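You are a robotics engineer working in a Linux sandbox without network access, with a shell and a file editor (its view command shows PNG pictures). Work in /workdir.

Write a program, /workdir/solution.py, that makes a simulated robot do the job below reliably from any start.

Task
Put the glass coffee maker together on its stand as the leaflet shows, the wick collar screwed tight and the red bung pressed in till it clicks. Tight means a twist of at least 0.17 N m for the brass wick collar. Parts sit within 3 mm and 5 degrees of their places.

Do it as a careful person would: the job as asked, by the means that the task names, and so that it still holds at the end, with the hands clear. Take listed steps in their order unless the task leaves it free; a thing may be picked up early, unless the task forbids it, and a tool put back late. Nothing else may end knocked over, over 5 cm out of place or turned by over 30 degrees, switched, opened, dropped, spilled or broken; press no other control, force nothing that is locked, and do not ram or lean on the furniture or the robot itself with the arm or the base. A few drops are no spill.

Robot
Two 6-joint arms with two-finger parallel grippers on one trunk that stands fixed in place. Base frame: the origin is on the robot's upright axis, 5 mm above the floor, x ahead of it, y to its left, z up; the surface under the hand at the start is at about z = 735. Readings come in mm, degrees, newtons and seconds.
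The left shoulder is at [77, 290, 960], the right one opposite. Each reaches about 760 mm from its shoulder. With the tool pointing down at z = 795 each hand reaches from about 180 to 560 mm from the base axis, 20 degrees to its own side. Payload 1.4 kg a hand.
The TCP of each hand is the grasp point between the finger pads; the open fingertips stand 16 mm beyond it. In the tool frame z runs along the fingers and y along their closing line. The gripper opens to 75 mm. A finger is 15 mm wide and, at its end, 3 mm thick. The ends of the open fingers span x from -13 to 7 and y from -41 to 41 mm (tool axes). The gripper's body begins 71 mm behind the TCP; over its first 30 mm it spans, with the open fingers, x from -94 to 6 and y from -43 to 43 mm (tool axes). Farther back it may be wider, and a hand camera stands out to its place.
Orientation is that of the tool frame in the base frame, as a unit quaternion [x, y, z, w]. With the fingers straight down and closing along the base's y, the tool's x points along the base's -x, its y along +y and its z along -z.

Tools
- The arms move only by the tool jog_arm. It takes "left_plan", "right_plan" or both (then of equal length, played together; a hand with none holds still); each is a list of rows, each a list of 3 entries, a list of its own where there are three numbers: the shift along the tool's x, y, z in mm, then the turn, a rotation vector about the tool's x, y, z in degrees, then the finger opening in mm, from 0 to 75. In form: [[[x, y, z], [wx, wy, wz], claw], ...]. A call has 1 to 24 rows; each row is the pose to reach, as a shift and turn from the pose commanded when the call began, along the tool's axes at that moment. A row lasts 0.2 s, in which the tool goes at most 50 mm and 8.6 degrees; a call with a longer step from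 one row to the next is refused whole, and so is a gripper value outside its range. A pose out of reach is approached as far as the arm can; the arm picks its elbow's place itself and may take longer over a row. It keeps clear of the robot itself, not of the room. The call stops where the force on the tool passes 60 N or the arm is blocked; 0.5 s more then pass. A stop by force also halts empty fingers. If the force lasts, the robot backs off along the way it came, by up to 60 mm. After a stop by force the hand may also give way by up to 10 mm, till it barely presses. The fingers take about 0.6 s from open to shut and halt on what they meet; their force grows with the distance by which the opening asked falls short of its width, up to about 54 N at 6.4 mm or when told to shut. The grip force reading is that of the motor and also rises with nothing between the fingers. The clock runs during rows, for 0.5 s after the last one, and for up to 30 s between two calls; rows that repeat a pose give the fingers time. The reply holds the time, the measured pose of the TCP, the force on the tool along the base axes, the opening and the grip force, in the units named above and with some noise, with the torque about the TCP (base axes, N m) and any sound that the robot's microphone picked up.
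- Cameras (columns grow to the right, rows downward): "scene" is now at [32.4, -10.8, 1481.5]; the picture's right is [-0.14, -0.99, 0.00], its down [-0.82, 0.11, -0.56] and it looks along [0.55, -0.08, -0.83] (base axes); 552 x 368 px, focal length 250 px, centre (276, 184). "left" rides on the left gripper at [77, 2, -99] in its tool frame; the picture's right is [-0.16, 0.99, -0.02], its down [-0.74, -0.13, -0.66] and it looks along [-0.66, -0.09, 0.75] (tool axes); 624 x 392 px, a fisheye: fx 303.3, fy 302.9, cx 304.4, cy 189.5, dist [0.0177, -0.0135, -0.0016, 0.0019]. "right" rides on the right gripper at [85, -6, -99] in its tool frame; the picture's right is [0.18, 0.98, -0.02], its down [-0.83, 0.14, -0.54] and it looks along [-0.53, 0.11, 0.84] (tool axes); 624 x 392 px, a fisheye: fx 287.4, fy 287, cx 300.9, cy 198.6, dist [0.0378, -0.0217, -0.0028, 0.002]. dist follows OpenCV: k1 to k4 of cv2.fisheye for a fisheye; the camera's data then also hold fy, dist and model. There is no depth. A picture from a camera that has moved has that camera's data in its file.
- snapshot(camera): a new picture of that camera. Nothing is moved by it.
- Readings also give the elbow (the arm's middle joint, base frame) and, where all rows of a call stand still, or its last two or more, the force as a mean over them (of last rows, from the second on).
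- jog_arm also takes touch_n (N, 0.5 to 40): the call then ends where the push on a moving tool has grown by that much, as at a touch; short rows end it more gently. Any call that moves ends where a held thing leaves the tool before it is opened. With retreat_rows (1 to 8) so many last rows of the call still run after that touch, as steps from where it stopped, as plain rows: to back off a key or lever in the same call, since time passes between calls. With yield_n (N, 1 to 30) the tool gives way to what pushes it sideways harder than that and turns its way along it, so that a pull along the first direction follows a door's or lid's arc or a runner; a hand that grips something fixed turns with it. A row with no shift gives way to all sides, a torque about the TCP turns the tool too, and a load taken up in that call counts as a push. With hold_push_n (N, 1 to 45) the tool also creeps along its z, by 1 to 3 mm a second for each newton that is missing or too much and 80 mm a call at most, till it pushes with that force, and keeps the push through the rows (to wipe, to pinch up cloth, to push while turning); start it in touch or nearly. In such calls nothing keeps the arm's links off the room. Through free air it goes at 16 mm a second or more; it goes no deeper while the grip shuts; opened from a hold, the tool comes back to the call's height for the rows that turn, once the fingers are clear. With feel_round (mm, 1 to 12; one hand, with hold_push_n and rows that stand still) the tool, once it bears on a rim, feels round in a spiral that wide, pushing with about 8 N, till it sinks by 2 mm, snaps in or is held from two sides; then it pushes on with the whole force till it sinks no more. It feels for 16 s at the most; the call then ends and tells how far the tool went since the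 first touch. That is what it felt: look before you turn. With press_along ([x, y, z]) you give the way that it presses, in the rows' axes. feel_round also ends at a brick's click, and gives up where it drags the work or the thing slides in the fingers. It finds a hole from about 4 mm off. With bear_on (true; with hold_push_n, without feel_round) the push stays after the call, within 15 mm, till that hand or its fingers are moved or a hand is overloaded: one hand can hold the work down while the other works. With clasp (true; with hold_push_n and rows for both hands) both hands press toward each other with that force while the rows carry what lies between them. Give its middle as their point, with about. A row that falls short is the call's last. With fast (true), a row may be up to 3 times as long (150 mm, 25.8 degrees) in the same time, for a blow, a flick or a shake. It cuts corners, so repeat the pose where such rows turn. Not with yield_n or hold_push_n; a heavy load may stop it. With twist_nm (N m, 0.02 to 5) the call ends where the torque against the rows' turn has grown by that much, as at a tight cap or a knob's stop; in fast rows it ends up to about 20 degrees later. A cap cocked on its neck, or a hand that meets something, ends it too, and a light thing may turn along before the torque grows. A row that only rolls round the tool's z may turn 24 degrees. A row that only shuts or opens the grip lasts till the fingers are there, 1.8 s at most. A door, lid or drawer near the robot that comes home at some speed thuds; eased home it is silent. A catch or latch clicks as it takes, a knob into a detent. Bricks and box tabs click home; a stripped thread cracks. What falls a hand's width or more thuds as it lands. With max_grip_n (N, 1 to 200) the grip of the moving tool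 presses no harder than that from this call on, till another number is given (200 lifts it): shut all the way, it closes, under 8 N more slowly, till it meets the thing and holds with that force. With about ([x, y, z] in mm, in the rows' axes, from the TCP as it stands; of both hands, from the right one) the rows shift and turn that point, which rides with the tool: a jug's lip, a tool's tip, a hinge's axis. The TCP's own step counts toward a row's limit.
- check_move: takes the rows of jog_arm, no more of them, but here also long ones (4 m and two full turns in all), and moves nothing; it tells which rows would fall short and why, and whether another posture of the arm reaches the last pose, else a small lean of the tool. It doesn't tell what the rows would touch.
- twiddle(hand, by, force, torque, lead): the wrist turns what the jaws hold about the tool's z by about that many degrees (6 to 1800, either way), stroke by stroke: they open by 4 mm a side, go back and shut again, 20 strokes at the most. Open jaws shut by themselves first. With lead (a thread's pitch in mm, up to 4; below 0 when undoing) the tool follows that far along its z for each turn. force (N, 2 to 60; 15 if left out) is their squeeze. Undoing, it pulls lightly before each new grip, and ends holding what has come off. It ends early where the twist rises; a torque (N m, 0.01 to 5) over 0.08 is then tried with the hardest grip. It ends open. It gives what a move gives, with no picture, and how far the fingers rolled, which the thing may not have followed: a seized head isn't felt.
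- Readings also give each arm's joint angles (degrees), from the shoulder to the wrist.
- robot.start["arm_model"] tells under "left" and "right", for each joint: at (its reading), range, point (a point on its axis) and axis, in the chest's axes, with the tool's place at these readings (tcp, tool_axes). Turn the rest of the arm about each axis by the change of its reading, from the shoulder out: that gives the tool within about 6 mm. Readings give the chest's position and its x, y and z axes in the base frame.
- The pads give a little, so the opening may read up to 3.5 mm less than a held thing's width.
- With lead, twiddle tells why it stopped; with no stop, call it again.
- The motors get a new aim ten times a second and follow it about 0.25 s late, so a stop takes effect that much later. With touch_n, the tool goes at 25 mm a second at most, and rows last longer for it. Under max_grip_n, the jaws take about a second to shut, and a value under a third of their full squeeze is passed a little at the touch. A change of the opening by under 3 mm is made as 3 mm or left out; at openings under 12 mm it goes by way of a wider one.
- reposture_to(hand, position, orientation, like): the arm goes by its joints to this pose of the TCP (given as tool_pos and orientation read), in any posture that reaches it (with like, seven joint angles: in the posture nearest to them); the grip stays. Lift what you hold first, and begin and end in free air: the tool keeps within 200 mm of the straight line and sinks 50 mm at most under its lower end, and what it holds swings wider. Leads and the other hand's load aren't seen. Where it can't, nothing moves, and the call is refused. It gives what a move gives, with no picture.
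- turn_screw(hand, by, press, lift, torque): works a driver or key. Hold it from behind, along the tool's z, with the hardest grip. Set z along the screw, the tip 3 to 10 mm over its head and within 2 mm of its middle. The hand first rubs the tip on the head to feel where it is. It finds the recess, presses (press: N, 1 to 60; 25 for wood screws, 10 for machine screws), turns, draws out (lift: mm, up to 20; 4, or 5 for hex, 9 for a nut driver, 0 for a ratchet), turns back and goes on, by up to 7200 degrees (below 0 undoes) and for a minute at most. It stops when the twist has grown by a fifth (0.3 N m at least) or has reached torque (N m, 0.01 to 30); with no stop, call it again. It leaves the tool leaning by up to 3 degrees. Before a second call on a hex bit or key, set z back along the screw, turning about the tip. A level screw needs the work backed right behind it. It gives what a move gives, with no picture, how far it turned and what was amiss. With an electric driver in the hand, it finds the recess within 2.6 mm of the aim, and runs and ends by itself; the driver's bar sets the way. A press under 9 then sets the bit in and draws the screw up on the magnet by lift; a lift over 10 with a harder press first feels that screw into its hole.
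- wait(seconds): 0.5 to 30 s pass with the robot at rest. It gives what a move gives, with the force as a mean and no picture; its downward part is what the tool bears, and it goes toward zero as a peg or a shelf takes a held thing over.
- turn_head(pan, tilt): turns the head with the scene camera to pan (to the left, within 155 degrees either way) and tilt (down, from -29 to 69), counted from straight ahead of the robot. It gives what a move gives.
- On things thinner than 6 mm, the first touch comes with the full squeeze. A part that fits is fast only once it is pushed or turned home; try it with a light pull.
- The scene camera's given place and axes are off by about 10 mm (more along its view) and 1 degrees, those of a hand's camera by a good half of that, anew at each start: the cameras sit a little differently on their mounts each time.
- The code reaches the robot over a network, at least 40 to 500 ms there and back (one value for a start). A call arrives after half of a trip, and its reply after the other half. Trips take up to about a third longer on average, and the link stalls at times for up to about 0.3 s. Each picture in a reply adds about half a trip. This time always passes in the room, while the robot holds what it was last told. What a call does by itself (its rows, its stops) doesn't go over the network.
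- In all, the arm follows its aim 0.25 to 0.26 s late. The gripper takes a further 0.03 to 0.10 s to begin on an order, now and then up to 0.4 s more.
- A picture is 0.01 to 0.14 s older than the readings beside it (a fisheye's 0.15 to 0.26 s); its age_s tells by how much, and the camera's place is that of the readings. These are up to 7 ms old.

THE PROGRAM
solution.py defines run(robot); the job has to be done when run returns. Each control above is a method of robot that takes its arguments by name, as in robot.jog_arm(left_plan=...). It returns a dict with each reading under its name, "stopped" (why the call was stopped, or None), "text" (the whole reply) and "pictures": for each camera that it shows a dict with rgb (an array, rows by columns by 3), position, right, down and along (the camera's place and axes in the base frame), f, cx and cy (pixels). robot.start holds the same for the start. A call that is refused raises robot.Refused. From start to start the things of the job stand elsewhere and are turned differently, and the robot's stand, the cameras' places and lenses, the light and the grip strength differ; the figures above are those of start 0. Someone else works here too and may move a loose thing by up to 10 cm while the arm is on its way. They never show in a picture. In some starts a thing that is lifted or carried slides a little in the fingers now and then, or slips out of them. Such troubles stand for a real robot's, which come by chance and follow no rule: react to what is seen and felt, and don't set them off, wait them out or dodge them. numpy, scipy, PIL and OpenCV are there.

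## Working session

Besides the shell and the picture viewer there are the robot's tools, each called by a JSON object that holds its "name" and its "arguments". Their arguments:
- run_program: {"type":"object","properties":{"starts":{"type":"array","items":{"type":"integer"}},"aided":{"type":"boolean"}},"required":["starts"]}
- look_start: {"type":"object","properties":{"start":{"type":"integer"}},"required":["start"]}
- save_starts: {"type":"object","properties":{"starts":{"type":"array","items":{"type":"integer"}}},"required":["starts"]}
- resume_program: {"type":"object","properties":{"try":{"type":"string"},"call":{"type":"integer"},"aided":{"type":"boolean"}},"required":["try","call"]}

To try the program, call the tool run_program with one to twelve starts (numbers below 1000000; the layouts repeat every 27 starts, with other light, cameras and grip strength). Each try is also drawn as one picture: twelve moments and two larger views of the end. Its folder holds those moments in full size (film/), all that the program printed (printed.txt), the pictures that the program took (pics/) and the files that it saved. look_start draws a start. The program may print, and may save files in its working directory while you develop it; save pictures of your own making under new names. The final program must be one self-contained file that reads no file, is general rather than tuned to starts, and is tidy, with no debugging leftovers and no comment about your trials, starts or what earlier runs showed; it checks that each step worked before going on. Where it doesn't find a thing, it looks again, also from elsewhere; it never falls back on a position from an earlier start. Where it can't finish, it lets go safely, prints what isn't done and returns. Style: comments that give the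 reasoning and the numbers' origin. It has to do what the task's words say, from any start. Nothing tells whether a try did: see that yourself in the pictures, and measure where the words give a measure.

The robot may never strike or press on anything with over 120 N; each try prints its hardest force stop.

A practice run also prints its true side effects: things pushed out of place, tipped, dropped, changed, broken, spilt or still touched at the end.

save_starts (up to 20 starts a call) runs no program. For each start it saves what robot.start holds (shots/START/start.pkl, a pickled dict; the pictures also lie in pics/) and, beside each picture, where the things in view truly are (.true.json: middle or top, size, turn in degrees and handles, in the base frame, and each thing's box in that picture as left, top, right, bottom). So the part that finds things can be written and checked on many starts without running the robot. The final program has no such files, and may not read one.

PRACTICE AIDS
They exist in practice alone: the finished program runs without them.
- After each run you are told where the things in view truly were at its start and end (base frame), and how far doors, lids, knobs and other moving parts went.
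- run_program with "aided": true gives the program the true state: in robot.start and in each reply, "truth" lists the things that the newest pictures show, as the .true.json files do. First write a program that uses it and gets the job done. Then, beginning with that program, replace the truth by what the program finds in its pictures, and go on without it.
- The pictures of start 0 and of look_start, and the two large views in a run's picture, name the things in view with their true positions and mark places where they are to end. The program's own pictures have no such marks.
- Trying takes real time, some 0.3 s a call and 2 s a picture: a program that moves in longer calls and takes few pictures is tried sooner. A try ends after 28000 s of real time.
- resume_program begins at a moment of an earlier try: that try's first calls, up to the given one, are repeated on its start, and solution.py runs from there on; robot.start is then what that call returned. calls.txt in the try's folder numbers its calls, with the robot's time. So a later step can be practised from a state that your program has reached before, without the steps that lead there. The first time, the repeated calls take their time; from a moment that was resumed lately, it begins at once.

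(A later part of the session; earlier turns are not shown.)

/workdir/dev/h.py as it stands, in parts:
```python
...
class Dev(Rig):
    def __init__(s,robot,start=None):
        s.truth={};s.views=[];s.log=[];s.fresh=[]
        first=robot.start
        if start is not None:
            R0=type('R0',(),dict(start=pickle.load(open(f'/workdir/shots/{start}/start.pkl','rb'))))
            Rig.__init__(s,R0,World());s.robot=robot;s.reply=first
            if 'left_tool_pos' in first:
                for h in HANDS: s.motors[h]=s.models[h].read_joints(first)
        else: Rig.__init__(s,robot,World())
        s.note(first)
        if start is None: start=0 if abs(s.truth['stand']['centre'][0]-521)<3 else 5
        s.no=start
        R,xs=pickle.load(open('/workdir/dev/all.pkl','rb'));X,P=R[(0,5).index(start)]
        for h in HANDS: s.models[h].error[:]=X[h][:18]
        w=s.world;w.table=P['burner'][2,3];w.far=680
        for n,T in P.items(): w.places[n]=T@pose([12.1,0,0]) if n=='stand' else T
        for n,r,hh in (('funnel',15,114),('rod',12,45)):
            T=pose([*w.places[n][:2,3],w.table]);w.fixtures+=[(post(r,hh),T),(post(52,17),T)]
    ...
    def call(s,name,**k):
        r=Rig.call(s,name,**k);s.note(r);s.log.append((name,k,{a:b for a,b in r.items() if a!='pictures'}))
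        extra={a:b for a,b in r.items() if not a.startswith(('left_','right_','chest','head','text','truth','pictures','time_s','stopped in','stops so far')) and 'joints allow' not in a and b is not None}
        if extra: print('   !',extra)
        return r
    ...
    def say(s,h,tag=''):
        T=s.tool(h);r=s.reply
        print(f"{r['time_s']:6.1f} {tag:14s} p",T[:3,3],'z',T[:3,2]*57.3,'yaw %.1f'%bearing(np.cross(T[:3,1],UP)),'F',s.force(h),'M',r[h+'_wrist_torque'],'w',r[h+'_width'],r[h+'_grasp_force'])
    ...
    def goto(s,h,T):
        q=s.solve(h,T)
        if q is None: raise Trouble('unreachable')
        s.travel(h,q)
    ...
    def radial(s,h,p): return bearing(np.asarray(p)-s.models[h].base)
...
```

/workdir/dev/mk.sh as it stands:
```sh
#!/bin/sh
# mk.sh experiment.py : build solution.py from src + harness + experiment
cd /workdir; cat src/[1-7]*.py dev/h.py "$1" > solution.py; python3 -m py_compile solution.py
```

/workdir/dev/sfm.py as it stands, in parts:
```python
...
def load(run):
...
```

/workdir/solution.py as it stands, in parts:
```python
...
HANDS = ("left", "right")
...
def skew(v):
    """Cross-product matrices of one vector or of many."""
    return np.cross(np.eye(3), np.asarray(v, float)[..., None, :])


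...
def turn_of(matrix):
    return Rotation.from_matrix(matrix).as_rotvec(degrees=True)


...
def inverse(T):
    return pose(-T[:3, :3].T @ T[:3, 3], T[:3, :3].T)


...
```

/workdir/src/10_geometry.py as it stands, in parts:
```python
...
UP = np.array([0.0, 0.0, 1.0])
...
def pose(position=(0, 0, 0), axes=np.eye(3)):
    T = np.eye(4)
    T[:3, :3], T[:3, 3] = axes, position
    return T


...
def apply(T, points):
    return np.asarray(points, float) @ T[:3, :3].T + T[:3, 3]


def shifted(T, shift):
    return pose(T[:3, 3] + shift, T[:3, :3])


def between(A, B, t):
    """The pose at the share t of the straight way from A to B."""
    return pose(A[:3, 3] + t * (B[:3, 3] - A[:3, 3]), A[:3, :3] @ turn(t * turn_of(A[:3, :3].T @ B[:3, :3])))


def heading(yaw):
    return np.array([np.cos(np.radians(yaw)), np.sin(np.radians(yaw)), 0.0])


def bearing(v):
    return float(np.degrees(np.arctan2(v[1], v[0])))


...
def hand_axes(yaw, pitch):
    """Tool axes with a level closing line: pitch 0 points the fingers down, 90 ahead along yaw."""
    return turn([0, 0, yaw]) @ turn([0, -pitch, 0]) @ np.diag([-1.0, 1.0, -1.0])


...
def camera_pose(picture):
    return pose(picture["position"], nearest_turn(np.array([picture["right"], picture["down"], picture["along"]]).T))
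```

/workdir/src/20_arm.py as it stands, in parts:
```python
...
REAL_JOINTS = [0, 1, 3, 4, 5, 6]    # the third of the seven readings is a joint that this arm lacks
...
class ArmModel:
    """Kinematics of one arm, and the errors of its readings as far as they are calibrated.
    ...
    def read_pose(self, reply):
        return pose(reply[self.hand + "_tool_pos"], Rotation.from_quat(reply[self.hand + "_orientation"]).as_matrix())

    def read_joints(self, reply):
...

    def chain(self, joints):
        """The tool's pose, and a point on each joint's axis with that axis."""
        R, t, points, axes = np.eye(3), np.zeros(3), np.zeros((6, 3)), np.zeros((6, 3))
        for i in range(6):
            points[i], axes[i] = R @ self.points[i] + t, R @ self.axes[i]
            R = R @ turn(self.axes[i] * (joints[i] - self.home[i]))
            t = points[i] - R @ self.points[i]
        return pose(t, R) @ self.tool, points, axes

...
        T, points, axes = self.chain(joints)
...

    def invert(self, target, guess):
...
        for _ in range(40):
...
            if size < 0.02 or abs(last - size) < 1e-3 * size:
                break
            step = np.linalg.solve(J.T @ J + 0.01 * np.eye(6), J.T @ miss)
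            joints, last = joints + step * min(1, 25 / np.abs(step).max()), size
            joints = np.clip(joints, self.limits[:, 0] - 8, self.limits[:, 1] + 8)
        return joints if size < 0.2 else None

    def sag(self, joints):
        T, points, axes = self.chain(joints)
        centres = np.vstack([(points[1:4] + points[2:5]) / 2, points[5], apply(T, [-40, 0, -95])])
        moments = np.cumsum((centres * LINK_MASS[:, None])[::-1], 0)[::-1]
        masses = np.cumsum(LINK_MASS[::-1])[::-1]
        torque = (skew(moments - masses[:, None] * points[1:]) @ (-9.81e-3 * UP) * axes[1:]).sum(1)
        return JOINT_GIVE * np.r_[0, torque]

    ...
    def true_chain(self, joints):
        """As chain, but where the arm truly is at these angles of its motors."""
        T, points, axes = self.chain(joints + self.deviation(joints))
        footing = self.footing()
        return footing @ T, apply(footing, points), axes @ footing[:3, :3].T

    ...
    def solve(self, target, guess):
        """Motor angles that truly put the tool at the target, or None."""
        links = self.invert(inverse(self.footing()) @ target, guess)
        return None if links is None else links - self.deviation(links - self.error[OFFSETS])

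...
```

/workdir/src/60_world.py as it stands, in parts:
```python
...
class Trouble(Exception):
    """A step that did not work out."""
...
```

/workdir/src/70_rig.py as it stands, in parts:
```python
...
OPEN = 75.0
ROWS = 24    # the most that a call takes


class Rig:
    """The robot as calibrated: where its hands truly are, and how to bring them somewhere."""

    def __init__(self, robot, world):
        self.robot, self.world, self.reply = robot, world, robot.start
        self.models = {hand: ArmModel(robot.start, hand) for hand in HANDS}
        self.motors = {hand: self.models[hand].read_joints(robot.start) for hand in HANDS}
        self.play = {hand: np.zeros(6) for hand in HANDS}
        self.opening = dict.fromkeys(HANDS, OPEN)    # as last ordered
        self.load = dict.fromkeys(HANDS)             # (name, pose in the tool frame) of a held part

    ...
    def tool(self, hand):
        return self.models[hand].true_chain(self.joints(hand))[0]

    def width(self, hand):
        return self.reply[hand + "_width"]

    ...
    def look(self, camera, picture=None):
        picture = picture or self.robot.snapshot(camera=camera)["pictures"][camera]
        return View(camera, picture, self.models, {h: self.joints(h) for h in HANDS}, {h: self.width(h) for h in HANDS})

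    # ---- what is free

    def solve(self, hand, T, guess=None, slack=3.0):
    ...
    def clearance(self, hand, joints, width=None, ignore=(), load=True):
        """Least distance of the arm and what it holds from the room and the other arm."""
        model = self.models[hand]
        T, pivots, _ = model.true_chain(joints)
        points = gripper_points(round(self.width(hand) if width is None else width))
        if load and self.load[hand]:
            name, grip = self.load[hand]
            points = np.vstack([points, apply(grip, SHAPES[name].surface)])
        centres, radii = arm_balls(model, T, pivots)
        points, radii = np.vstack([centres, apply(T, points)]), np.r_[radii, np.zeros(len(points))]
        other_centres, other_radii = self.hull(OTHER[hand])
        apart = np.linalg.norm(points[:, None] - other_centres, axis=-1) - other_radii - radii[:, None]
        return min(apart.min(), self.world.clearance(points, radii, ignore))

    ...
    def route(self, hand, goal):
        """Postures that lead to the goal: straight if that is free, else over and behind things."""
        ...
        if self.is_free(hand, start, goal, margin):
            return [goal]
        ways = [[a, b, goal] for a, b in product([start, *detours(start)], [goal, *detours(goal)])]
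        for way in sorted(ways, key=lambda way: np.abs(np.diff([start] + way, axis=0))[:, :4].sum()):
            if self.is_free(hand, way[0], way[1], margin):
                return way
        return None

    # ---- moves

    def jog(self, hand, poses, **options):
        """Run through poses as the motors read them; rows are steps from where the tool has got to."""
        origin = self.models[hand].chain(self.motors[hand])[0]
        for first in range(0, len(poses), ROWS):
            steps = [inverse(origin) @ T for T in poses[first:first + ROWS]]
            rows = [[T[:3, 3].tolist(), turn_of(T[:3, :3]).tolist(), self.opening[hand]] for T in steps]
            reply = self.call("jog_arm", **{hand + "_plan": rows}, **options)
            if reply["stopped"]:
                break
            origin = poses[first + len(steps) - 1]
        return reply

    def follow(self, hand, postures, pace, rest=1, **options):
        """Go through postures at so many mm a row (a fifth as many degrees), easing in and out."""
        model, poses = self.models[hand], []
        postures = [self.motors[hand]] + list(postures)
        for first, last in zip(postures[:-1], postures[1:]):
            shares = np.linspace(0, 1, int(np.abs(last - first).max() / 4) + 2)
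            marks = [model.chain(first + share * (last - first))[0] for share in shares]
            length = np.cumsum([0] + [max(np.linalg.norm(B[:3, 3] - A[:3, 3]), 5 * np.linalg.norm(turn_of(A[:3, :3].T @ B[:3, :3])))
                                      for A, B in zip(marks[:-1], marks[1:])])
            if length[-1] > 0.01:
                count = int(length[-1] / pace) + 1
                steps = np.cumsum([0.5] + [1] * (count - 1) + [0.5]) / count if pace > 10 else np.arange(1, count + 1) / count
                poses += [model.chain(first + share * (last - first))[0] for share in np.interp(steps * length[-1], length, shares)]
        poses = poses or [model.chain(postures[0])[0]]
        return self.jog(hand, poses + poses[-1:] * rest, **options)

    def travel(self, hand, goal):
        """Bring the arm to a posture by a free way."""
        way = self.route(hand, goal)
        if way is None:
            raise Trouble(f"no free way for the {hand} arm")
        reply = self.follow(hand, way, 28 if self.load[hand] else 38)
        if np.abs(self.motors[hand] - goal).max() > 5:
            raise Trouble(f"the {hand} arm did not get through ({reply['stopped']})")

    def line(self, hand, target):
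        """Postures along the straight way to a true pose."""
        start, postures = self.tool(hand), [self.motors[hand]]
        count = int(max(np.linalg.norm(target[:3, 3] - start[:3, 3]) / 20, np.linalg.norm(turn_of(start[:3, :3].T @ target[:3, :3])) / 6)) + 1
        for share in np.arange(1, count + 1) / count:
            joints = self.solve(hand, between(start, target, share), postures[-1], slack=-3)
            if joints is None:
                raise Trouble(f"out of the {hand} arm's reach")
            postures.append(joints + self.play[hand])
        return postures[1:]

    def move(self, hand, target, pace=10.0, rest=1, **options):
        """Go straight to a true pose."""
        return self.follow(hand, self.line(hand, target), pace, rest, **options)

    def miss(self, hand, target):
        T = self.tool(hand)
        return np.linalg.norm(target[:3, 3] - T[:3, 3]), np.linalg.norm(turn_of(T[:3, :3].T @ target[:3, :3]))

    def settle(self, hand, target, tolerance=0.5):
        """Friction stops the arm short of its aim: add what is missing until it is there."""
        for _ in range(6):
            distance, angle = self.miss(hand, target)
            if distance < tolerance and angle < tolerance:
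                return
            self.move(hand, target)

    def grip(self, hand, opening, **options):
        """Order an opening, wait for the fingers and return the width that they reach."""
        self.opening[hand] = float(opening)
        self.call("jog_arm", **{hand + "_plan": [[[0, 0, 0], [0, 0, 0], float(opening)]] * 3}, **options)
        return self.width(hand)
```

```bash
cd /workdir && python3 - <<'EOF'
p='/workdir/src/20_arm.py';s=open(p).read()
a=s.index('    def read_joints(self, reply):');b=s.index('    def chain(self, joints):')
s=s[:a]+'''    def read_joints(self, reply):
        """The motors' angles. They are read to 0.1 degrees, so the tool's position, read to 0.1 mm, refines them."""
        joints = np.array(reply[self.hand + "_joint angles"])[REAL_JOINTS]
        T, J = self.jacobian(joints)
        J = np.radians(J[:3])
        return joints + J.T @ np.linalg.solve(J @ J.T + np.eye(3), reply[self.hand + "_tool_pos"] - T[:3, 3])

'''+s[b:]
a=s.index('    def invert(self');b=s.index('    def sag(self')
s=s[:a]+'''    def jacobian(self, joints):
        """The tool's pose, and its shift and turn per radian of each joint."""
        T, points, axes = self.chain(joints)
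        return T, np.vstack([(skew(axes) @ (T[:3, 3] - points)[..., None])[..., 0].T, axes.T])

    def invert(self, target, guess):
        """The chain's angles for a pose, or None (damped least squares; a radian counts as 200 mm)."""
        joints, last, scale = np.array(guess, float), np.inf, np.radians([1, 1, 1, 200, 200, 200])
        for _ in range(40):
            T, J = self.jacobian(joints)
            miss = np.r_[target[:3, 3] - T[:3, 3], scale[3:] * turn_of(target[:3, :3] @ T[:3, :3].T)]
            size, J = np.linalg.norm(miss), J * scale[:, None]
            if size < 0.02 or abs(last - size) < 1e-3 * size:
                break
            step = np.linalg.solve(J.T @ J + 0.01 * np.eye(6), J.T @ miss)
            joints, last = joints + step * min(1, 25 / np.abs(step).max()), size
            joints = np.clip(joints, self.limits[:, 0] - 8, self.limits[:, 1] + 8)
        return joints if size < 0.2 else None

'''+s[b:]
open(p,'w').write(s)
EOF
cat src/1*.py src/20*.py > solution.py; cat >> solution.py <<'EOF'
import pickle
def run(robot):
    M={h:ArmModel(robot.start,h) for h in HANDS};C={h:M[h].read_pose(robot.start) for h in HANDS};Q={h:M[h].read_joints(robot.start) for h in HANDS};log=[]
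    def to(G,n,rest=1):
        k={}
        for h in HANDS:
            P=[M[h].chain(Q[h]+(G[h]-Q[h])*min(1,(i+1)/n))[0] for i in range(n+rest)];S=[inverse(C[h])@T for T in P]
            k[h+'_plan']=[[T[:3,3].tolist(),turn_of(T[:3,:3]).tolist(),75] for T in S];C[h]=P[-1];Q[h]=G[h].copy()
        r=robot.jog_arm(**k);log.append(({h:Q[h].copy() for h in HANDS},{h:M[h].read_joints(r) for h in HANDS},r['time_s'],{h:r[h+'_force'] for h in HANDS}))
    to({h:np.array([0,15.,95,20,90,0]) for h in HANDS},22)
    for G in ([0,15.,95,20,90,0],[5,40.,60,15,90,0]):
        to({h:np.array(G) for h in HANDS},10)
        for sg in (1,-1):
            for i in range(14): to({h:Q[h]+sg*0.12 for h in HANDS},1,0)
        for a,n in ((2,5),(2,5),(-2,5),(-2,5),(2,1),(2,1),(-2,1),(-2,1),(10,3),(-10,3)):
            to({h:Q[h]+a for h in HANDS},n,0);to(Q,3,0)
    pickle.dump(log,open('log.pkl','wb'))
EOF
cat > dev/t5.py <<'EOF'
import pickle,sys,numpy as np
np.set_printoptions(precision=2,suppress=True,linewidth=220)
for run in sys.argv[1:]:
    log=pickle.load(open(run+'/log.pkl','rb'))
    for h in ('left','right')[:2]:
        L=np.array([a[h]-b[h] for a,b,t,f in log])
        print(run,h)
        for o in (1,50):
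            if run==sys.argv[1] and h=='left':
                for j in range(6): print('  j',j,' '.join('%3d'%x for x in np.round(100*L[o:o+29,j])),'|',' '.join('%3d'%x for x in np.round(100*L[o+29:o+49,j])))
            print('   creep+',L[o+9:o+15].mean(0),'creep-',L[o+23:o+29].mean(0),'sd',L[o+9:o+15].std(0),' moves+',L[o+np.array([30,32,38,40,46])].mean(0),'moves-',L[o+np.array([34,36,42,44,48])].mean(0))
EOF
```

```text
(no output)
```

{"name": "run_program", "arguments": {"starts": [1,2,3,4], "aided": true}}

```text
start 1: the program crashed; ended at 52 s after 47 calls; force stops 0; side effects: none; picture: runs/011_start1/film.png
truly, at the start (base frame, mm): coffee maker stand middle [501.0, -148.0, 783.0], turned -115.0 degrees; copper spirit burner middle [388.0, 40.0, 757.0], turned -111.0 degrees; glass globe middle [562.0, 204.0, 800.0], turned -55.0 degrees; glass funnel middle [561.0, -427.0, 849.0], turned -97.0 degrees; blue filter rod middle [571.0, -337.0, 804.0], turned -97.0 degrees; black funnel lid middle [360.0, -328.0, 755.0], turned -87.0 degrees; brass wick collar middle [464.0, 143.0, 749.0], turned -80.0 degrees; red rubber bung middle [602.0, -64.0, 751.0], turned -120.0 degrees
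truly, at the end (base frame, mm): coffee maker stand middle [501.0, -148.0, 783.0], turned -115.0 degrees; copper spirit burner middle [388.0, 40.0, 757.0], turned -111.0 degrees; glass globe middle [562.0, 204.0, 800.0], turned -55.0 degrees; glass funnel middle [561.0, -427.0, 849.0], turned -97.0 degrees; blue filter rod middle [571.0, -337.0, 804.0], turned -97.0 degrees; black funnel lid middle [360.0, -328.0, 755.0], turned -87.0 degrees; brass wick collar middle [464.0, 143.0, 749.0], turned -80.0 degrees; red rubber bung middle [602.0, -64.0, 751.0], turned -120.0 degrees; leaflet middle [803.0, 151.0, 871.0], turned -94.0 degrees
Traceback (most recent call last):
  File "solution.py", line 241, in run
    to({h:Q[h]+a for h in HANDS},n,0);to(Q,3,0)
    ~~^^^^^^^^^^^^^^^^^^^^^^^^^^^^^^^
  File "solution.py", line 234, in to
    r=robot.jog_arm(**k);log.append(({h:Q[h].copy() for h in HANDS},{h:M[h].read_joints(r) for h in HANDS},r['time_s'],{h:r[h+'_force'] for h in HANDS}))
Refused: row 1 steps farther than a row can; nothing moved

start 2: the program crashed; ended at 49 s after 47 calls; force stops 0; side effects: none; picture: runs/011_start2/film.png
truly, at the start (base frame, mm): coffee maker stand middle [530.0, -102.0, 778.0], turned -57.0 degrees; copper spirit burner middle [343.0, 43.0, 752.0], turned -69.0 degrees; glass globe middle [620.0, 128.0, 795.0], turned -130.0 degrees; glass funnel middle [497.0, -387.0, 844.0], turned -97.0 degrees; blue filter rod middle [508.0, -298.0, 799.0], turned -97.0 degrees; black funnel lid middle [401.0, -305.0, 750.0], turned -112.0 degrees; brass wick collar middle [402.0, 63.0, 744.0], turned -136.0 degrees; red rubber bung middle [438.0, 100.0, 746.0], turned -95.0 degrees
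truly, at the end (base frame, mm): coffee maker stand middle [530.0, -102.0, 778.0], turned -57.0 degrees; copper spirit burner middle [343.0, 43.0, 752.0], turned -69.0 degrees; glass globe middle [620.0, 128.0, 795.0], turned -130.0 degrees; glass funnel middle [497.0, -387.0, 844.0], turned -97.0 degrees; blue filter rod middle [508.0, -298.0, 799.0], turned -97.0 degrees; black funnel lid middle [401.0, -305.0, 750.0], turned -112.0 degrees; brass wick collar middle [402.0, 63.0, 744.0], turned -136.0 degrees; red rubber bung middle [438.0, 100.0, 746.0], turned -95.0 degrees; leaflet middle [795.0, 66.0, 865.0], turned -96.0 degrees
Traceback (most recent call last):
  File "solution.py", line 241, in run
    to({h:Q[h]+a for h in HANDS},n,0);to(Q,3,0)
    ~~^^^^^^^^^^^^^^^^^^^^^^^^^^^^^^^
  File "solution.py", line 234, in to
    r=robot.jog_arm(**k);log.append(({h:Q[h].copy() for h in HANDS},{h:M[h].read_joints(r) for h in HANDS},r['time_s'],{h:r[h+'_force'] for h in HANDS}))
Refused: row 1 steps farther than a row can; nothing moved

start 3: the program crashed; ended at 49 s after 47 calls; force stops 0; side effects: none; picture: runs/011_start3/film.png
truly, at the start (base frame, mm): coffee maker stand middle [489.0, 18.0, 785.0], turned -107.0 degrees; copper spirit burner middle [321.0, 94.0, 759.0], turned -100.0 degrees; glass globe middle [563.0, 266.0, 802.0], turned -130.0 degrees; glass funnel middle [552.0, -293.0, 851.0], turned -85.0 degrees; blue filter rod middle [545.0, -203.0, 806.0], turned -85.0 degrees; black funnel lid middle [328.0, -240.0, 757.0], turned -125.0 degrees; brass wick collar middle [506.0, 160.0, 751.0], turned -77.0 degrees; red rubber bung middle [426.0, 219.0, 753.0], turned -104.0 degrees; leaflet middle [773.0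, 162.0, 872.0], turned -83.0 degrees
truly, at the end (base frame, mm): coffee maker stand middle [489.0, 18.0, 785.0], turned -107.0 degrees; copper spirit burner middle [321.0, 94.0, 759.0], turned -100.0 degrees; glass globe middle [563.0, 266.0, 802.0], turned -130.0 degrees; glass funnel middle [553.0, -292.0, 851.0], turned -85.0 degrees; blue filter rod middle [545.0, -203.0, 806.0], turned -85.0 degrees; black funnel lid middle [328.0, -240.0, 757.0], turned -125.0 degrees; brass wick collar middle [506.0, 160.0, 751.0], turned -77.0 degrees; red rubber bung middle [426.0, 219.0, 753.0], turned -104.0 degrees; leaflet middle [773.0, 162.0, 872.0], turned -83.0 degrees
Traceback (most recent call last):
  File "solution.py", line 241, in run
    to({h:Q[h]+a for h in HANDS},n,0);to(Q,3,0)
    ~~^^^^^^^^^^^^^^^^^^^^^^^^^^^^^^^
  File "solution.py", line 234, in to
    r=robot.jog_arm(**k);log.append(({h:Q[h].copy() for h in HANDS},{h:M[h].read_joints(r) for h in HANDS},r['time_s'],{h:r[h+'_force'] for h in HANDS}))
Refused: row 1 steps farther than a row can; nothing moved

start 4: the program crashed; ended at 64 s after 47 calls; force stops 0; side effects: none; picture: runs/011_start4/film.png
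truly, at the start (base frame, mm): coffee maker stand middle [480.0, -8.0, 780.0], turned -58.0 degrees; copper spirit burner middle [454.0, 107.0, 754.0], turned -67.0 degrees; glass globe middle [517.0, 309.0, 798.0], turned -75.0 degrees; glass funnel middle [562.0, -292.0, 846.0], turned -88.0 degrees; blue filter rod middle [560.0, -202.0, 801.0], turned -88.0 degrees; black funnel lid middle [452.0, -258.0, 753.0], turned -101.0 degrees; brass wick collar middle [358.0, 131.0, 746.0], turned -67.0 degrees; red rubber bung middle [529.0, 179.0, 749.0], turned -65.0 degrees
truly, at the end (base frame, mm): coffee maker stand middle [480.0, -8.0, 780.0], turned -58.0 degrees; copper spirit burner middle [454.0, 107.0, 754.0], turned -67.0 degrees; glass globe middle [517.0, 309.0, 798.0], turned -75.0 degrees; glass funnel middle [563.0, -292.0, 846.0], turned -87.0 degrees; blue filter rod middle [560.0, -202.0, 801.0], turned -88.0 degrees; black funnel lid middle [452.0, -258.0, 753.0], turned -101.0 degrees; brass wick collar middle [358.0, 131.0, 746.0], turned -67.0 degrees; red rubber bung middle [529.0, 179.0, 749.0], turned -65.0 degrees; leaflet middle [785.0, 308.0, 868.0], turned -90.0 degrees
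Traceback (most recent call last):
  File "solution.py", line 241, in run
    to({h:Q[h]+a for h in HANDS},n,0);to(Q,3,0)
    ~~^^^^^^^^^^^^^^^^^^^^^^^^^^^^^^^
  File "solution.py", line 234, in to
    r=robot.jog_arm(**k);log.append(({h:Q[h].copy() for h in HANDS},{h:M[h].read_joints(r) for h in HANDS},r['time_s'],{h:r[h+'_force'] for h in HANDS}))
Refused: row 1 steps farther than a row can; nothing moved
```

```bash
cd /workdir; python3 dev/t5.py runs/011_start{1,2,3,4}
```

```text
Traceback (most recent call last):
  File "/workdir/dev/t5.py", line 4, in <module>
    log=pickle.load(open(run+'/log.pkl','rb'))
                    ~~~~^^^^^^^^^^^^^^^^^^^^^
FileNotFoundError: [Errno 2] No such file or directory: 'runs/011_start1/log.pkl'
```

```bash
cd /workdir && sed -i 's/(10,3),(-10,3)/(5,3),(-5,3)/; s/\[5,40.,60,15,90,0\]/[5,28.,55,15,90,0]/' solution.py
```

```text
(no output)
```

{"name": "run_program", "arguments": {"starts": [1,2,3,4], "aided": true}}

```text
start 1: the program ran to its end; ended at 111 s after 99 calls; force stops 0; side effects: none; picture: runs/012_start1/film.png
truly, at the start (base frame, mm): coffee maker stand middle [501.0, -148.0, 783.0], turned -115.0 degrees; copper spirit burner middle [388.0, 40.0, 757.0], turned -111.0 degrees; glass globe middle [562.0, 204.0, 800.0], turned -55.0 degrees; glass funnel middle [561.0, -427.0, 849.0], turned -97.0 degrees; blue filter rod middle [571.0, -337.0, 804.0], turned -97.0 degrees; black funnel lid middle [360.0, -328.0, 755.0], turned -87.0 degrees; brass wick collar middle [464.0, 143.0, 749.0], turned -80.0 degrees; red rubber bung middle [602.0, -64.0, 751.0], turned -120.0 degrees
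truly, at the end (base frame, mm): coffee maker stand middle [501.0, -148.0, 783.0], turned -115.0 degrees; copper spirit burner middle [388.0, 40.0, 757.0], turned -111.0 degrees; glass globe middle [562.0, 204.0, 800.0], turned -55.0 degrees; glass funnel middle [561.0, -427.0, 849.0], turned -97.0 degrees; blue filter rod middle [571.0, -337.0, 804.0], turned -97.0 degrees; black funnel lid middle [360.0, -328.0, 755.0], turned -87.0 degrees; brass wick collar middle [464.0, 143.0, 749.0], turned -80.0 degrees; red rubber bung middle [602.0, -64.0, 751.0], turned -120.0 degrees; leaflet middle [803.0, 151.0, 871.0], turned -94.0 degrees

start 2: the program ran to its end; ended at 104 s after 99 calls; force stops 0; side effects: none; picture: runs/012_start2/film.png
truly, at the start (base frame, mm): coffee maker stand middle [530.0, -102.0, 778.0], turned -57.0 degrees; copper spirit burner middle [343.0, 43.0, 752.0], turned -69.0 degrees; glass globe middle [620.0, 128.0, 795.0], turned -130.0 degrees; glass funnel middle [497.0, -387.0, 844.0], turned -97.0 degrees; blue filter rod middle [508.0, -298.0, 799.0], turned -97.0 degrees; black funnel lid middle [401.0, -305.0, 750.0], turned -112.0 degrees; brass wick collar middle [402.0, 63.0, 744.0], turned -136.0 degrees; red rubber bung middle [438.0, 100.0, 746.0], turned -95.0 degrees
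truly, at the end (base frame, mm): coffee maker stand middle [530.0, -102.0, 778.0], turned -57.0 degrees; copper spirit burner middle [343.0, 43.0, 752.0], turned -69.0 degrees; glass globe middle [620.0, 128.0, 795.0], turned -130.0 degrees; glass funnel middle [497.0, -387.0, 844.0], turned -97.0 degrees; blue filter rod middle [508.0, -298.0, 799.0], turned -97.0 degrees; black funnel lid middle [401.0, -305.0, 750.0], turned -112.0 degrees; brass wick collar middle [402.0, 63.0, 744.0], turned -136.0 degrees; red rubber bung middle [438.0, 100.0, 746.0], turned -95.0 degrees; leaflet middle [795.0, 66.0, 865.0], turned -96.0 degrees

start 3: the program ran to its end; ended at 104 s after 99 calls; force stops 0; side effects: none; picture: runs/012_start3/film.png
truly, at the start (base frame, mm): coffee maker stand middle [489.0, 18.0, 785.0], turned -107.0 degrees; copper spirit burner middle [321.0, 94.0, 759.0], turned -100.0 degrees; glass globe middle [563.0, 266.0, 802.0], turned -130.0 degrees; glass funnel middle [552.0, -293.0, 851.0], turned -85.0 degrees; blue filter rod middle [545.0, -203.0, 806.0], turned -85.0 degrees; black funnel lid middle [328.0, -240.0, 757.0], turned -125.0 degrees; brass wick collar middle [506.0, 160.0, 751.0], turned -77.0 degrees; red rubber bung middle [426.0, 219.0, 753.0], turned -104.0 degrees; leaflet middle [773.0, 162.0, 872.0], turned -83.0 degrees
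truly, at the end (base frame, mm): coffee maker stand middle [489.0, 18.0, 785.0], turned -107.0 degrees; copper spirit burner middle [321.0, 94.0, 759.0], turned -100.0 degrees; glass globe middle [563.0, 266.0, 802.0], turned -130.0 degrees; glass funnel middle [554.0, -292.0, 851.0], turned -84.0 degrees; blue filter rod middle [545.0, -203.0, 806.0], turned -85.0 degrees; black funnel lid middle [328.0, -240.0, 757.0], turned -125.0 degrees; brass wick collar middle [506.0, 160.0, 751.0], turned -77.0 degrees; red rubber bung middle [426.0, 219.0, 753.0], turned -104.0 degrees; leaflet middle [773.0, 162.0, 872.0], turned -83.0 degrees

start 4: the program ran to its end; ended at 133 s after 99 calls; force stops 0; side effects: none; picture: runs/012_start4/film.png
truly, at the start (base frame, mm): coffee maker stand middle [480.0, -8.0, 780.0], turned -58.0 degrees; copper spirit burner middle [454.0, 107.0, 754.0], turned -67.0 degrees; glass globe middle [517.0, 309.0, 798.0], turned -75.0 degrees; glass funnel middle [562.0, -292.0, 846.0], turned -88.0 degrees; blue filter rod middle [560.0, -202.0, 801.0], turned -88.0 degrees; black funnel lid middle [452.0, -258.0, 753.0], turned -101.0 degrees; brass wick collar middle [358.0, 131.0, 746.0], turned -67.0 degrees; red rubber bung middle [529.0, 179.0, 749.0], turned -65.0 degrees
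truly, at the end (base frame, mm): coffee maker stand middle [480.0, -8.0, 780.0], turned -58.0 degrees; copper spirit burner middle [454.0, 107.0, 754.0], turned -67.0 degrees; glass globe middle [517.0, 309.0, 798.0], turned -75.0 degrees; glass funnel middle [562.0, -292.0, 846.0], turned -86.0 degrees; blue filter rod middle [560.0, -202.0, 801.0], turned -88.0 degrees; black funnel lid middle [452.0, -258.0, 753.0], turned -101.0 degrees; brass wick collar middle [358.0, 131.0, 746.0], turned -67.0 degrees; red rubber bung middle [529.0, 179.0, 749.0], turned -65.0 degrees; leaflet middle [785.0, 308.0, 868.0], turned -90.0 degrees
```

```bash
cd /workdir; python3 dev/t5.py runs/012_start{1,2,3,4}
```

```text
runs/012_start1 left
  j 0  -9  -5  14   9  -1  15   5   9   1   2  12  10  18  -2  -4  -5 -19 -18 -12 -28 -17 -16 -19 -12 -12 -12  -6   3  -8 |  -3  -1   8   8 -11 -14  -4  -4  -1   2   1  -4 -16 -18 -11  -2   5   4 -17 -21
  j 1  29  18  12  16  17  18  31   0  15  26  17  10  14  27  12  -2 -17 -26 -34 -36 -54 -31 -39 -44 -52 -41 -47 -34 -37 |  22  21   1   4 -49 -48 -48 -47  26  29  13  13 -36 -37 -37 -35   6   7 -30 -27
  j 2 -22  -2   3  12 -11   2  -5  22  -3   5  -8  10   2   4  24  15  17  23  22   5  28   9  15   2  -1  -2   6  -5  -3 |  21  21   3  -1   1   1   1   0  10  11  11  10 -19 -24  18  13  20  13 -18 -23
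  j 3 -22 -20 -16 -17   9   3  15 -36   7  -3  13  -9  12  24  -9 -25 -14 -48 -57 -17 -52 -21 -45   3 -31 -10 -34  -3 -23 |   0   0  -8  -3 -30 -30 -40 -41  22  21  10   9 -21 -15 -63 -46  12  14 -29 -23
  j 4 -30 -19  24  18 -12  12  14  26  18 -10   9  13  23 -25 -11 -24 -35 -38  -9 -20 -23 -36  -8  -9 -22 -25  14  12 -21 |  -9 -10  11  11 -20 -19   1   1 -20 -11   0   1 -38 -41 -10  -9 -18 -11 -21 -30
  j 5  10  22   4  15  -2  10  21  34  36   7  20  32  44   6  18   6  -6 -18  10  -2 -14 -16   2 -10 -22 -34  -6 -18 -20 |  10  10  30  30 -10 -10 -20 -30  10  10  20  20 -21 -30  10   0   9  10  10  10
   creep+ [ 0.06  0.18  0.06  0.05 -0.    0.21] creep- [-0.08 -0.43 -0.   -0.16 -0.09 -0.18] sd [0.08 0.07 0.1  0.13 0.16 0.13]  moves+ [ 0.02  0.15  0.11  0.08 -0.04  0.16] moves- [-0.12 -0.39 -0.06 -0.31 -0.19 -0.12]
  j 0  30  22  24  14   2  12   9  16  16  19  17   0   7   1  15   1  -4  -2  -7 -13 -14  -8 -13  -5 -17  -7   4  -8 -13 |   2   3  14  18 -23  -8  -3  -8  15  17  28  10 -23 -10  -8  -8  -9  -9 -18 -11
  j 1  31  31  21  37  42 -13   1  -1   8  20  32  41  23  27  40  26   1  15   4 -12  -2 -10 -25 -16 -36 -17  -8 -22 -29 |  48  51  35  33  -1  -3  -9  -6  79  80  66  55 -18  -9  21  17  50  47 -40 -44
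  j 2 -11  -9   2 -22 -32  57 -36  24 -23 -23 -55 -56 -17 -24 -30 -35  -4 -79 -10  65 -28  -6  35 -10  25 -51 -43 -11   5 | -74 -78  12  11 -73 -78 -19 -27 -87 -89 -97 -71 -50 -60 -79 -79 -76 -63  45  44
  j 3 -51   1   3  27  36 -55  24 -34 -14  36  54  44   4  25  49  -5   7  50   2 -75  21   6 -67 -17 -64  16  18  -9 -45 |  37  42   4   3  18  33 -19  -9  63  61  55  31 -17  -1  21  22  54  39 -75 -74
  j 4  30  42  44  37  17  20  23  34  36  38  41 -17  -7 -13   9 -13 -26   3  -8 -12 -24 -25 -37  -9 -21 -13  14   2   1 |  19  22  12  21   1  -1  11   2  21  31  21  20  -9 -20 -20 -20   0   0 -30 -10
  j 5 -10   2  14  26  -2  10  22  34   6   8  20  32   4  16  28  16   4   2 -10 -22   6  -6 -18   0  -2 -14   4  -8 -20 |  20  20  29  30   0   0 -10 -11  40  50  30  30   0   0 -30 -30   0   0 -20 -10
   creep+ [ 0.1   0.31 -0.34  0.35  0.08  0.18] creep- [-0.08 -0.21 -0.14 -0.17 -0.04 -0.07] sd [0.08 0.08 0.16 0.17 0.23 0.1 ]  moves+ [ 0.08  0.53 -0.58  0.35  0.19  0.26] moves- [-0.09 -0.09 -0.4  -0.06 -0.1  -0.1 ]
runs/012_start1 right
   creep+ [ 0.19  0.28 -0.03  0.14  0.09  0.13] creep- [-0.12 -0.37 -0.01 -0.08 -0.21 -0.2 ] sd [0.1  0.14 0.14 0.16 0.27 0.06]  moves+ [ 0.08  0.3  -0.06  0.38  0.03  0.12] moves- [-0.13 -0.22 -0.23  0.06 -0.21  0.04]
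   creep+ [ 0.11  0.3  -0.26  0.21  0.08  0.2 ] creep- [-0.13  0.02 -0.56  0.24 -0.19 -0.18] sd [0.04 0.09 0.18 0.18 0.19 0.11]  moves+ [ 0.04  0.59 -0.42  0.34  0.05  0.22] moves- [-0.13  0.03 -0.75  0.21 -0.27 -0.14]
runs/012_start2 left
   creep+ [ 0.06  0.22 -0.03  0.    0.1   0.25] creep- [-0.17 -0.42  0.08 -0.24 -0.23 -0.15] sd [0.02 0.1  0.1  0.13 0.07 0.08]  moves+ [0.14 0.19 0.06 0.12 0.24 0.18] moves- [-0.1  -0.41 -0.09 -0.18 -0.23 -0.1 ]
   creep+ [ 0.15  0.23 -0.17  0.09  0.27  0.15] creep- [-0.12 -0.23  0.01 -0.18 -0.25 -0.07] sd [0.06 0.05 0.19 0.21 0.11 0.12]  moves+ [ 0.01  0.34 -0.11  0.04 -0.02  0.12] moves- [-0.16 -0.15 -0.31 -0.21 -0.36 -0.12]
runs/012_start2 right
   creep+ [ 0.17  0.27  0.1  -0.03  0.22  0.2 ] creep- [-0.16 -0.24 -0.11 -0.07 -0.25 -0.1 ] sd [0.03 0.09 0.14 0.16 0.06 0.15]  moves+ [0.07 0.22 0.01 0.22 0.05 0.3 ] moves- [-0.09 -0.35 -0.04 -0.15 -0.14 -0.18]
   creep+ [ 0.08  0.23  0.16 -0.11  0.01  0.28] creep- [-0.24 -0.12 -0.2  -0.02 -0.23 -0.18] sd [0.07 0.13 0.23 0.2  0.18 0.16]  moves+ [ 0.12  0.63 -0.51  0.4   0.12  0.18] moves- [-0.1  -0.18 -0.12 -0.16 -0.16 -0.12]
runs/012_start3 left
   creep+ [ 0.08  0.13  0.24 -0.11  0.03  0.13] creep- [-0.21 -0.31 -0.03 -0.17 -0.15 -0.18] sd [0.09 0.08 0.07 0.19 0.13 0.12]  moves+ [ 0.18  0.22  0.11 -0.01  0.24  0.16] moves- [-0.03 -0.13 -0.07 -0.29 -0.05 -0.1 ]
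   creep+ [ 0.12  0.29 -0.   -0.    0.24  0.21] creep- [-0.16 -0.06 -0.32 -0.17 -0.15 -0.1 ] sd [0.09 0.12 0.25 0.23 0.21 0.08]  moves+ [ 0.24  0.88 -1.2   0.62  0.37  0.16] moves- [ 0.06 -0.35  0.05 -0.45 -0.07 -0.08]
runs/012_start3 right
   creep+ [ 0.27  0.33 -0.09  0.09  0.32  0.15] creep- [-0.03 -0.56  0.16 -0.11 -0.16 -0.22] sd [0.09 0.07 0.09 0.17 0.14 0.09]  moves+ [ 0.28  1.08  1.11  1.56 -1.05  0.68] moves- [-0.33 -0.5   0.06 -0.28 -0.5  -0.32]
   creep+ [ 0.26  0.13 -0.01  0.03  0.19  0.18] creep- [-0.08  0.04 -0.65  0.17 -0.23 -0.25] sd [0.1  0.09 0.17 0.24 0.06 0.1 ]  moves+ [ 0.05  0.58 -0.95  0.62  0.03  0.12] moves- [-0.01  0.49 -1.65  0.63 -0.24 -0.36]
runs/012_start4 left
   creep+ [ 0.13  0.35 -0.08  0.08  0.26  0.11] creep- [-0.17 -0.42  0.12 -0.27 -0.14 -0.27] sd [0.1  0.06 0.12 0.2  0.14 0.13]  moves+ [ 0.19  0.33 -0.2   0.25  0.22  0.18] moves- [-0.09 -0.25 -0.31 -0.02 -0.16 -0.1 ]
   creep+ [ 0.05 -0.07  0.3  -0.05  0.08  0.13] creep- [-0.15 -0.11 -0.36  0.14 -0.11 -0.37] sd [0.12 0.1  0.19 0.27 0.24 0.1 ]  moves+ [ 0.18  0.41 -0.22  0.24  0.32  0.2 ] moves- [-0.07 -0.64  0.41 -0.3  -0.16 -0.28]
runs/012_start4 right
   creep+ [ 0.07  0.27 -0.21  0.32  0.2   0.19] creep- [ 0.   -0.42 -0.14  0.08 -0.06 -0.13] sd [0.11 0.05 0.11 0.19 0.21 0.12]  moves+ [ 0.37  0.4  -0.06  0.81  0.1   0.48] moves- [-0.06 -0.34 -0.24  0.15 -0.04 -0.16]
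   creep+ [ 0.16  0.34 -0.65  0.59  0.24  0.18] creep- [-0.06  0.23 -0.79  0.3  -0.03 -0.12] sd [0.03 0.07 0.36 0.3  0.11 0.09]  moves+ [ 0.03  0.96 -0.98  0.54  0.04  0.04] moves- [-0.12  0.05 -0.43 -0.07 -0.16 -0.28]
```

```bash
cd /workdir && python3 - <<'EOF'
p='/workdir/src/70_rig.py';s=open(p).read()
a=s.index('    # ---- moves')
s=s[:a]+'''    # ---- moves

    def jog(self, hand, aims, **options):
        """Send postures as rows. Rows count from the last aim, so that is kept track of."""
        model = self.models[hand]
        for first in range(0, len(aims), ROWS):
            origin, batch = inverse(model.chain(self.aim[hand])[0]), aims[first:first + ROWS]
            steps = [origin @ model.chain(aim)[0] for aim in batch]
            rows = [[T[:3, 3].tolist(), turn_of(T[:3, :3]).tolist(), self.opening[hand]] for T in steps]
            reply = self.call("jog_arm", **{hand + "_plan": rows}, **options)
            self.aim[hand] = batch[-1]
            if reply["stopped"] or any("out of reach" in key for key in reply):
                # The robot has put its aim where the arm is.
                self.aim[hand], self.bias[hand], self.drag[hand] = self.motors[hand], np.zeros(6), np.zeros(6)
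                return False
        return True

    def sweep(self, hand, aims, pace):
        """Rows through these aims at so many mm each (a fifth as many degrees), easing in and out if fast."""
        marks = np.vstack([aims[:1]] + [np.linspace(a, b, int(np.abs(b - a).max() / 3) + 2)[1:] for a, b in zip(aims[:-1], aims[1:])])
        poses = [self.models[hand].chain(mark)[0] for mark in marks]
        length = np.cumsum([0] + [max(distance, 5 * angle, 1e-6) for distance, angle in map(apart, poses[:-1], poses[1:])])
        weights = np.ones(int(length[-1] / pace) + 1)
        if pace > 12 and length[-1] > 12:
            weights = np.r_[0.4, weights, 0.4]
        along = np.cumsum(weights) / weights.sum() * length[-1]
        return list(np.stack([np.interp(along, length, angles) for angles in marks.T], 1))

    def lead(self, hand, postures):
        """Aims that bring the motors to these postures: each joint's is ahead by what its friction takes."""
        aims, last = [self.aim[hand]], self.motors[hand]
        for posture in postures:
            self.drag[hand] = np.where(np.abs(posture - last) > 0.05, FRICTION * np.sign(posture - last), self.drag[hand])
            aims.append(posture + self.bias[hand] + self.drag[hand])
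            last = posture
        return aims

    def adapt(self, hand):
        """In free air, what the arm is still off its aim comes from its load: allow for it from now on."""
        lag = self.aim[hand] - self.motors[hand] - self.drag[hand]
        self.bias[hand] = self.bias[hand] + 0.6 * (lag - self.bias[hand])

    def travel(self, hand, goal):
        """Bring the arm to a posture by a free way."""
        way = self.route(hand, goal)
        if way is None:
            raise Trouble(f"no free way for the {hand} arm")
        aims, pace = self.lead(hand, way), 28 if self.load[hand] else 38
        rows = [row for leg in zip(aims[:-1], aims[1:]) for row in self.sweep(hand, np.array(leg), pace)]
        if not self.jog(hand, rows) or np.abs(self.motors[hand] - goal).max() > 6:
            raise Trouble(f"the {hand} arm did not get through")
        self.adapt(hand)

    def line(self, hand, target):
        """Postures along the straight way to a true pose."""
        start, postures = self.tool(hand), [self.motors[hand]]
        distance, angle = apart(start, target)
        count = int(max(distance / 10, angle / 5)) + 1
        for share in np.arange(1, count + 1) / count:
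            joints = self.solve(hand, between(start, target, share), postures[-1], slack=-3)
            if joints is None:
                raise Trouble(f"out of the {hand} arm's reach")
            postures.append(joints + self.play[hand])
        return postures[1:]

    def move(self, hand, target, pace=10.0, free=True, **options):
        """Go straight to a true pose; free says that nothing is touched there."""
        done = self.jog(hand, self.sweep(hand, np.array(self.lead(hand, self.line(hand, target))), pace), **options)
        if done and free:
            self.adapt(hand)
        return done

    def settle(self, hand, target, tolerance=0.7):
        """The joints stick and slip by about a millimetre, so try until the tool is near enough."""
        for attempt in range(8):
            distance, angle = apart(self.tool(hand), target)
            if max(distance, angle) < tolerance * (1 + 0.1 * attempt):
                return
            self.move(hand, target)

    def push(self, hand, force, point, rows=3):
        """Bear with a force on what is touched at a point, or with no force to stop bearing.

        The joints are springs of very unlike stiffness, so an aim straight beyond the point would
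        push askew. Each joint's aim is instead ahead by just the torque that the force asks of it.
        """
        _, pivots, axes = self.models[hand].true_chain(self.motors[hand])
        aim = self.motors[hand] + self.bias[hand] + np.cross(axes, point - pivots) @ force / 1000 / STIFFNESS
        self.drag[hand] = np.zeros(6)
        aims = self.sweep(hand, np.array([self.aim[hand], aim]), 12)
        return self.jog(hand, aims if len(aims) >= rows else list(np.linspace(self.aim[hand], aim, rows + 1)[1:]))

    def grip(self, hand, opening, **options):
        """Order an opening, wait for the fingers and return the width that they reach."""
        self.opening[hand] = float(opening)
        self.jog(hand, [self.aim[hand]] * 3, **options)
        return self.width(hand)
'''
s=s.replace('''ROWS = 24    # the most that a call takes
''','''ROWS = 24    # the most that a call takes
# From how the joints trail their aims, in free air and when bearing on the table: the springs
# (80 and 10 N m a radian, here per degree) and the degrees that friction holds each joint back.
STIFFNESS = np.radians([80, 80, 80, 10, 10, 10])
FRICTION = np.array([0.13, 0.3, 0.2, 0.17, 0.18, 0.17])
''')
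s=s.replace('''        self.play = {hand: np.zeros(6) for hand in HANDS}
''','''        self.aim = dict(self.motors)
        # Per joint: the backlash taken up, and what the aim is ahead for friction and for the load.
        self.play, self.drag, self.bias = ({hand: np.zeros(6) for hand in HANDS} for _ in range(3))
''')
s=s.replace('''        picture = picture or self.robot.snapshot(camera=camera)["pictures"][camera]
''','''        picture = picture or self.robot.snapshot(camera=camera)["pictures"][camera]
        if camera in HANDS:    # the camera's place is given more finely than the tool's
            model = self.models[camera]
            self.motors[camera] = model.invert(camera_pose(picture) @ inverse(model.mount), self.motors[camera])
''')
s=s.replace("apart = np.linalg.norm(points[:, None]","gaps = np.linalg.norm(points[:, None]").replace("min(apart.min(),","min(gaps.min(),")
open(p,'w').write(s)
p='/workdir/src/10_geometry.py';s=open(p).read()
s=s.replace('''def heading(''','''def apart(A, B):
    """Distance and angle between two poses."""
    return float(np.linalg.norm(B[:3, 3] - A[:3, 3])), float(np.linalg.norm(turn_of(A[:3, :3].T @ B[:3, :3])))


def heading(''')
open(p,'w').write(s)
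p='/workdir/dev/h.py';s=open(p).read()
s=s.replace("for h in HANDS: s.motors[h]=s.models[h].read_joints(first)","for h in HANDS: s.aim[h]=s.motors[h]=s.models[h].read_joints(first)")
open(p,'w').write(s)
EOF
cat > dev/x4.py <<'EOF'
def go(d):
    rng=np.random.default_rng(0);w=d.world
    d.goto('right',pose([250,-480,1000],hand_axes(-30,20)))
    h='left';m=d.models[h];E=[];D=[]
    for k in range(10):
        p=np.array([rng.uniform(380,540),rng.uniform(0,300),rng.uniform(940,1020)]);T=pose(p,hand_axes(d.radial(h,p),rng.uniform(45,70)))
        d.goto(h,shifted(T,[0,0,40]));d.move(h,T);o=[]
        for i in range(5): o.append(apart(d.tool(h),T)[0]);d.move(h,T)
        d.settle(h,T);e0=d.tool(h)[:3,3]-T[:3,3];d.move(h,shifted(T,[0,0,-4]),2,free=False);e1=d.tool(h)[:3,3]-T[:3,3]+[0,0,4]
        d.move(h,shifted(T,[0,0,-14]),2,free=False);e2=d.tool(h)[:3,3]-T[:3,3]+[0,0,14]
        print(np.array(o),e0,e1,e2);E.append(o)
    print(np.sqrt(np.mean(np.square(E),0)))
    d.grip(h,28)
    for p,pitch in (([590,420],30),([380,400],0)):
        G=pose([*p,w.table+14.2*np.cos(np.radians(pitch))+5.7*np.sin(np.radians(pitch))],hand_axes(d.radial(h,[*p,0]),pitch))
        d.goto(h,shifted(G,[0,0,40]));d.move(h,shifted(G,[0,0,4]));d.move(h,shifted(G,[0,0,-2]),2,free=False);d.say(h,'contact')
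        tip=apply(d.tool(h),[5.7 if pitch else 0,0,14.2])
        for F in (3,6,12,18,24,30,36,42,46,30,15,5,0):
            ok=d.push(h,-F*UP,tip);d.say(h,f'F{F}');print('       off',m.chain(d.aim[h])[0][:3,3]-m.chain(d.motors[h])[0][:3,3],d.aim[h]-d.motors[h])
            if not ok: break
        d.move(h,shifted(G,[0,0,40]));d.say(h,'up')
EOF
dev/mk.sh dev/x4.py
```

```text
(no output)
```

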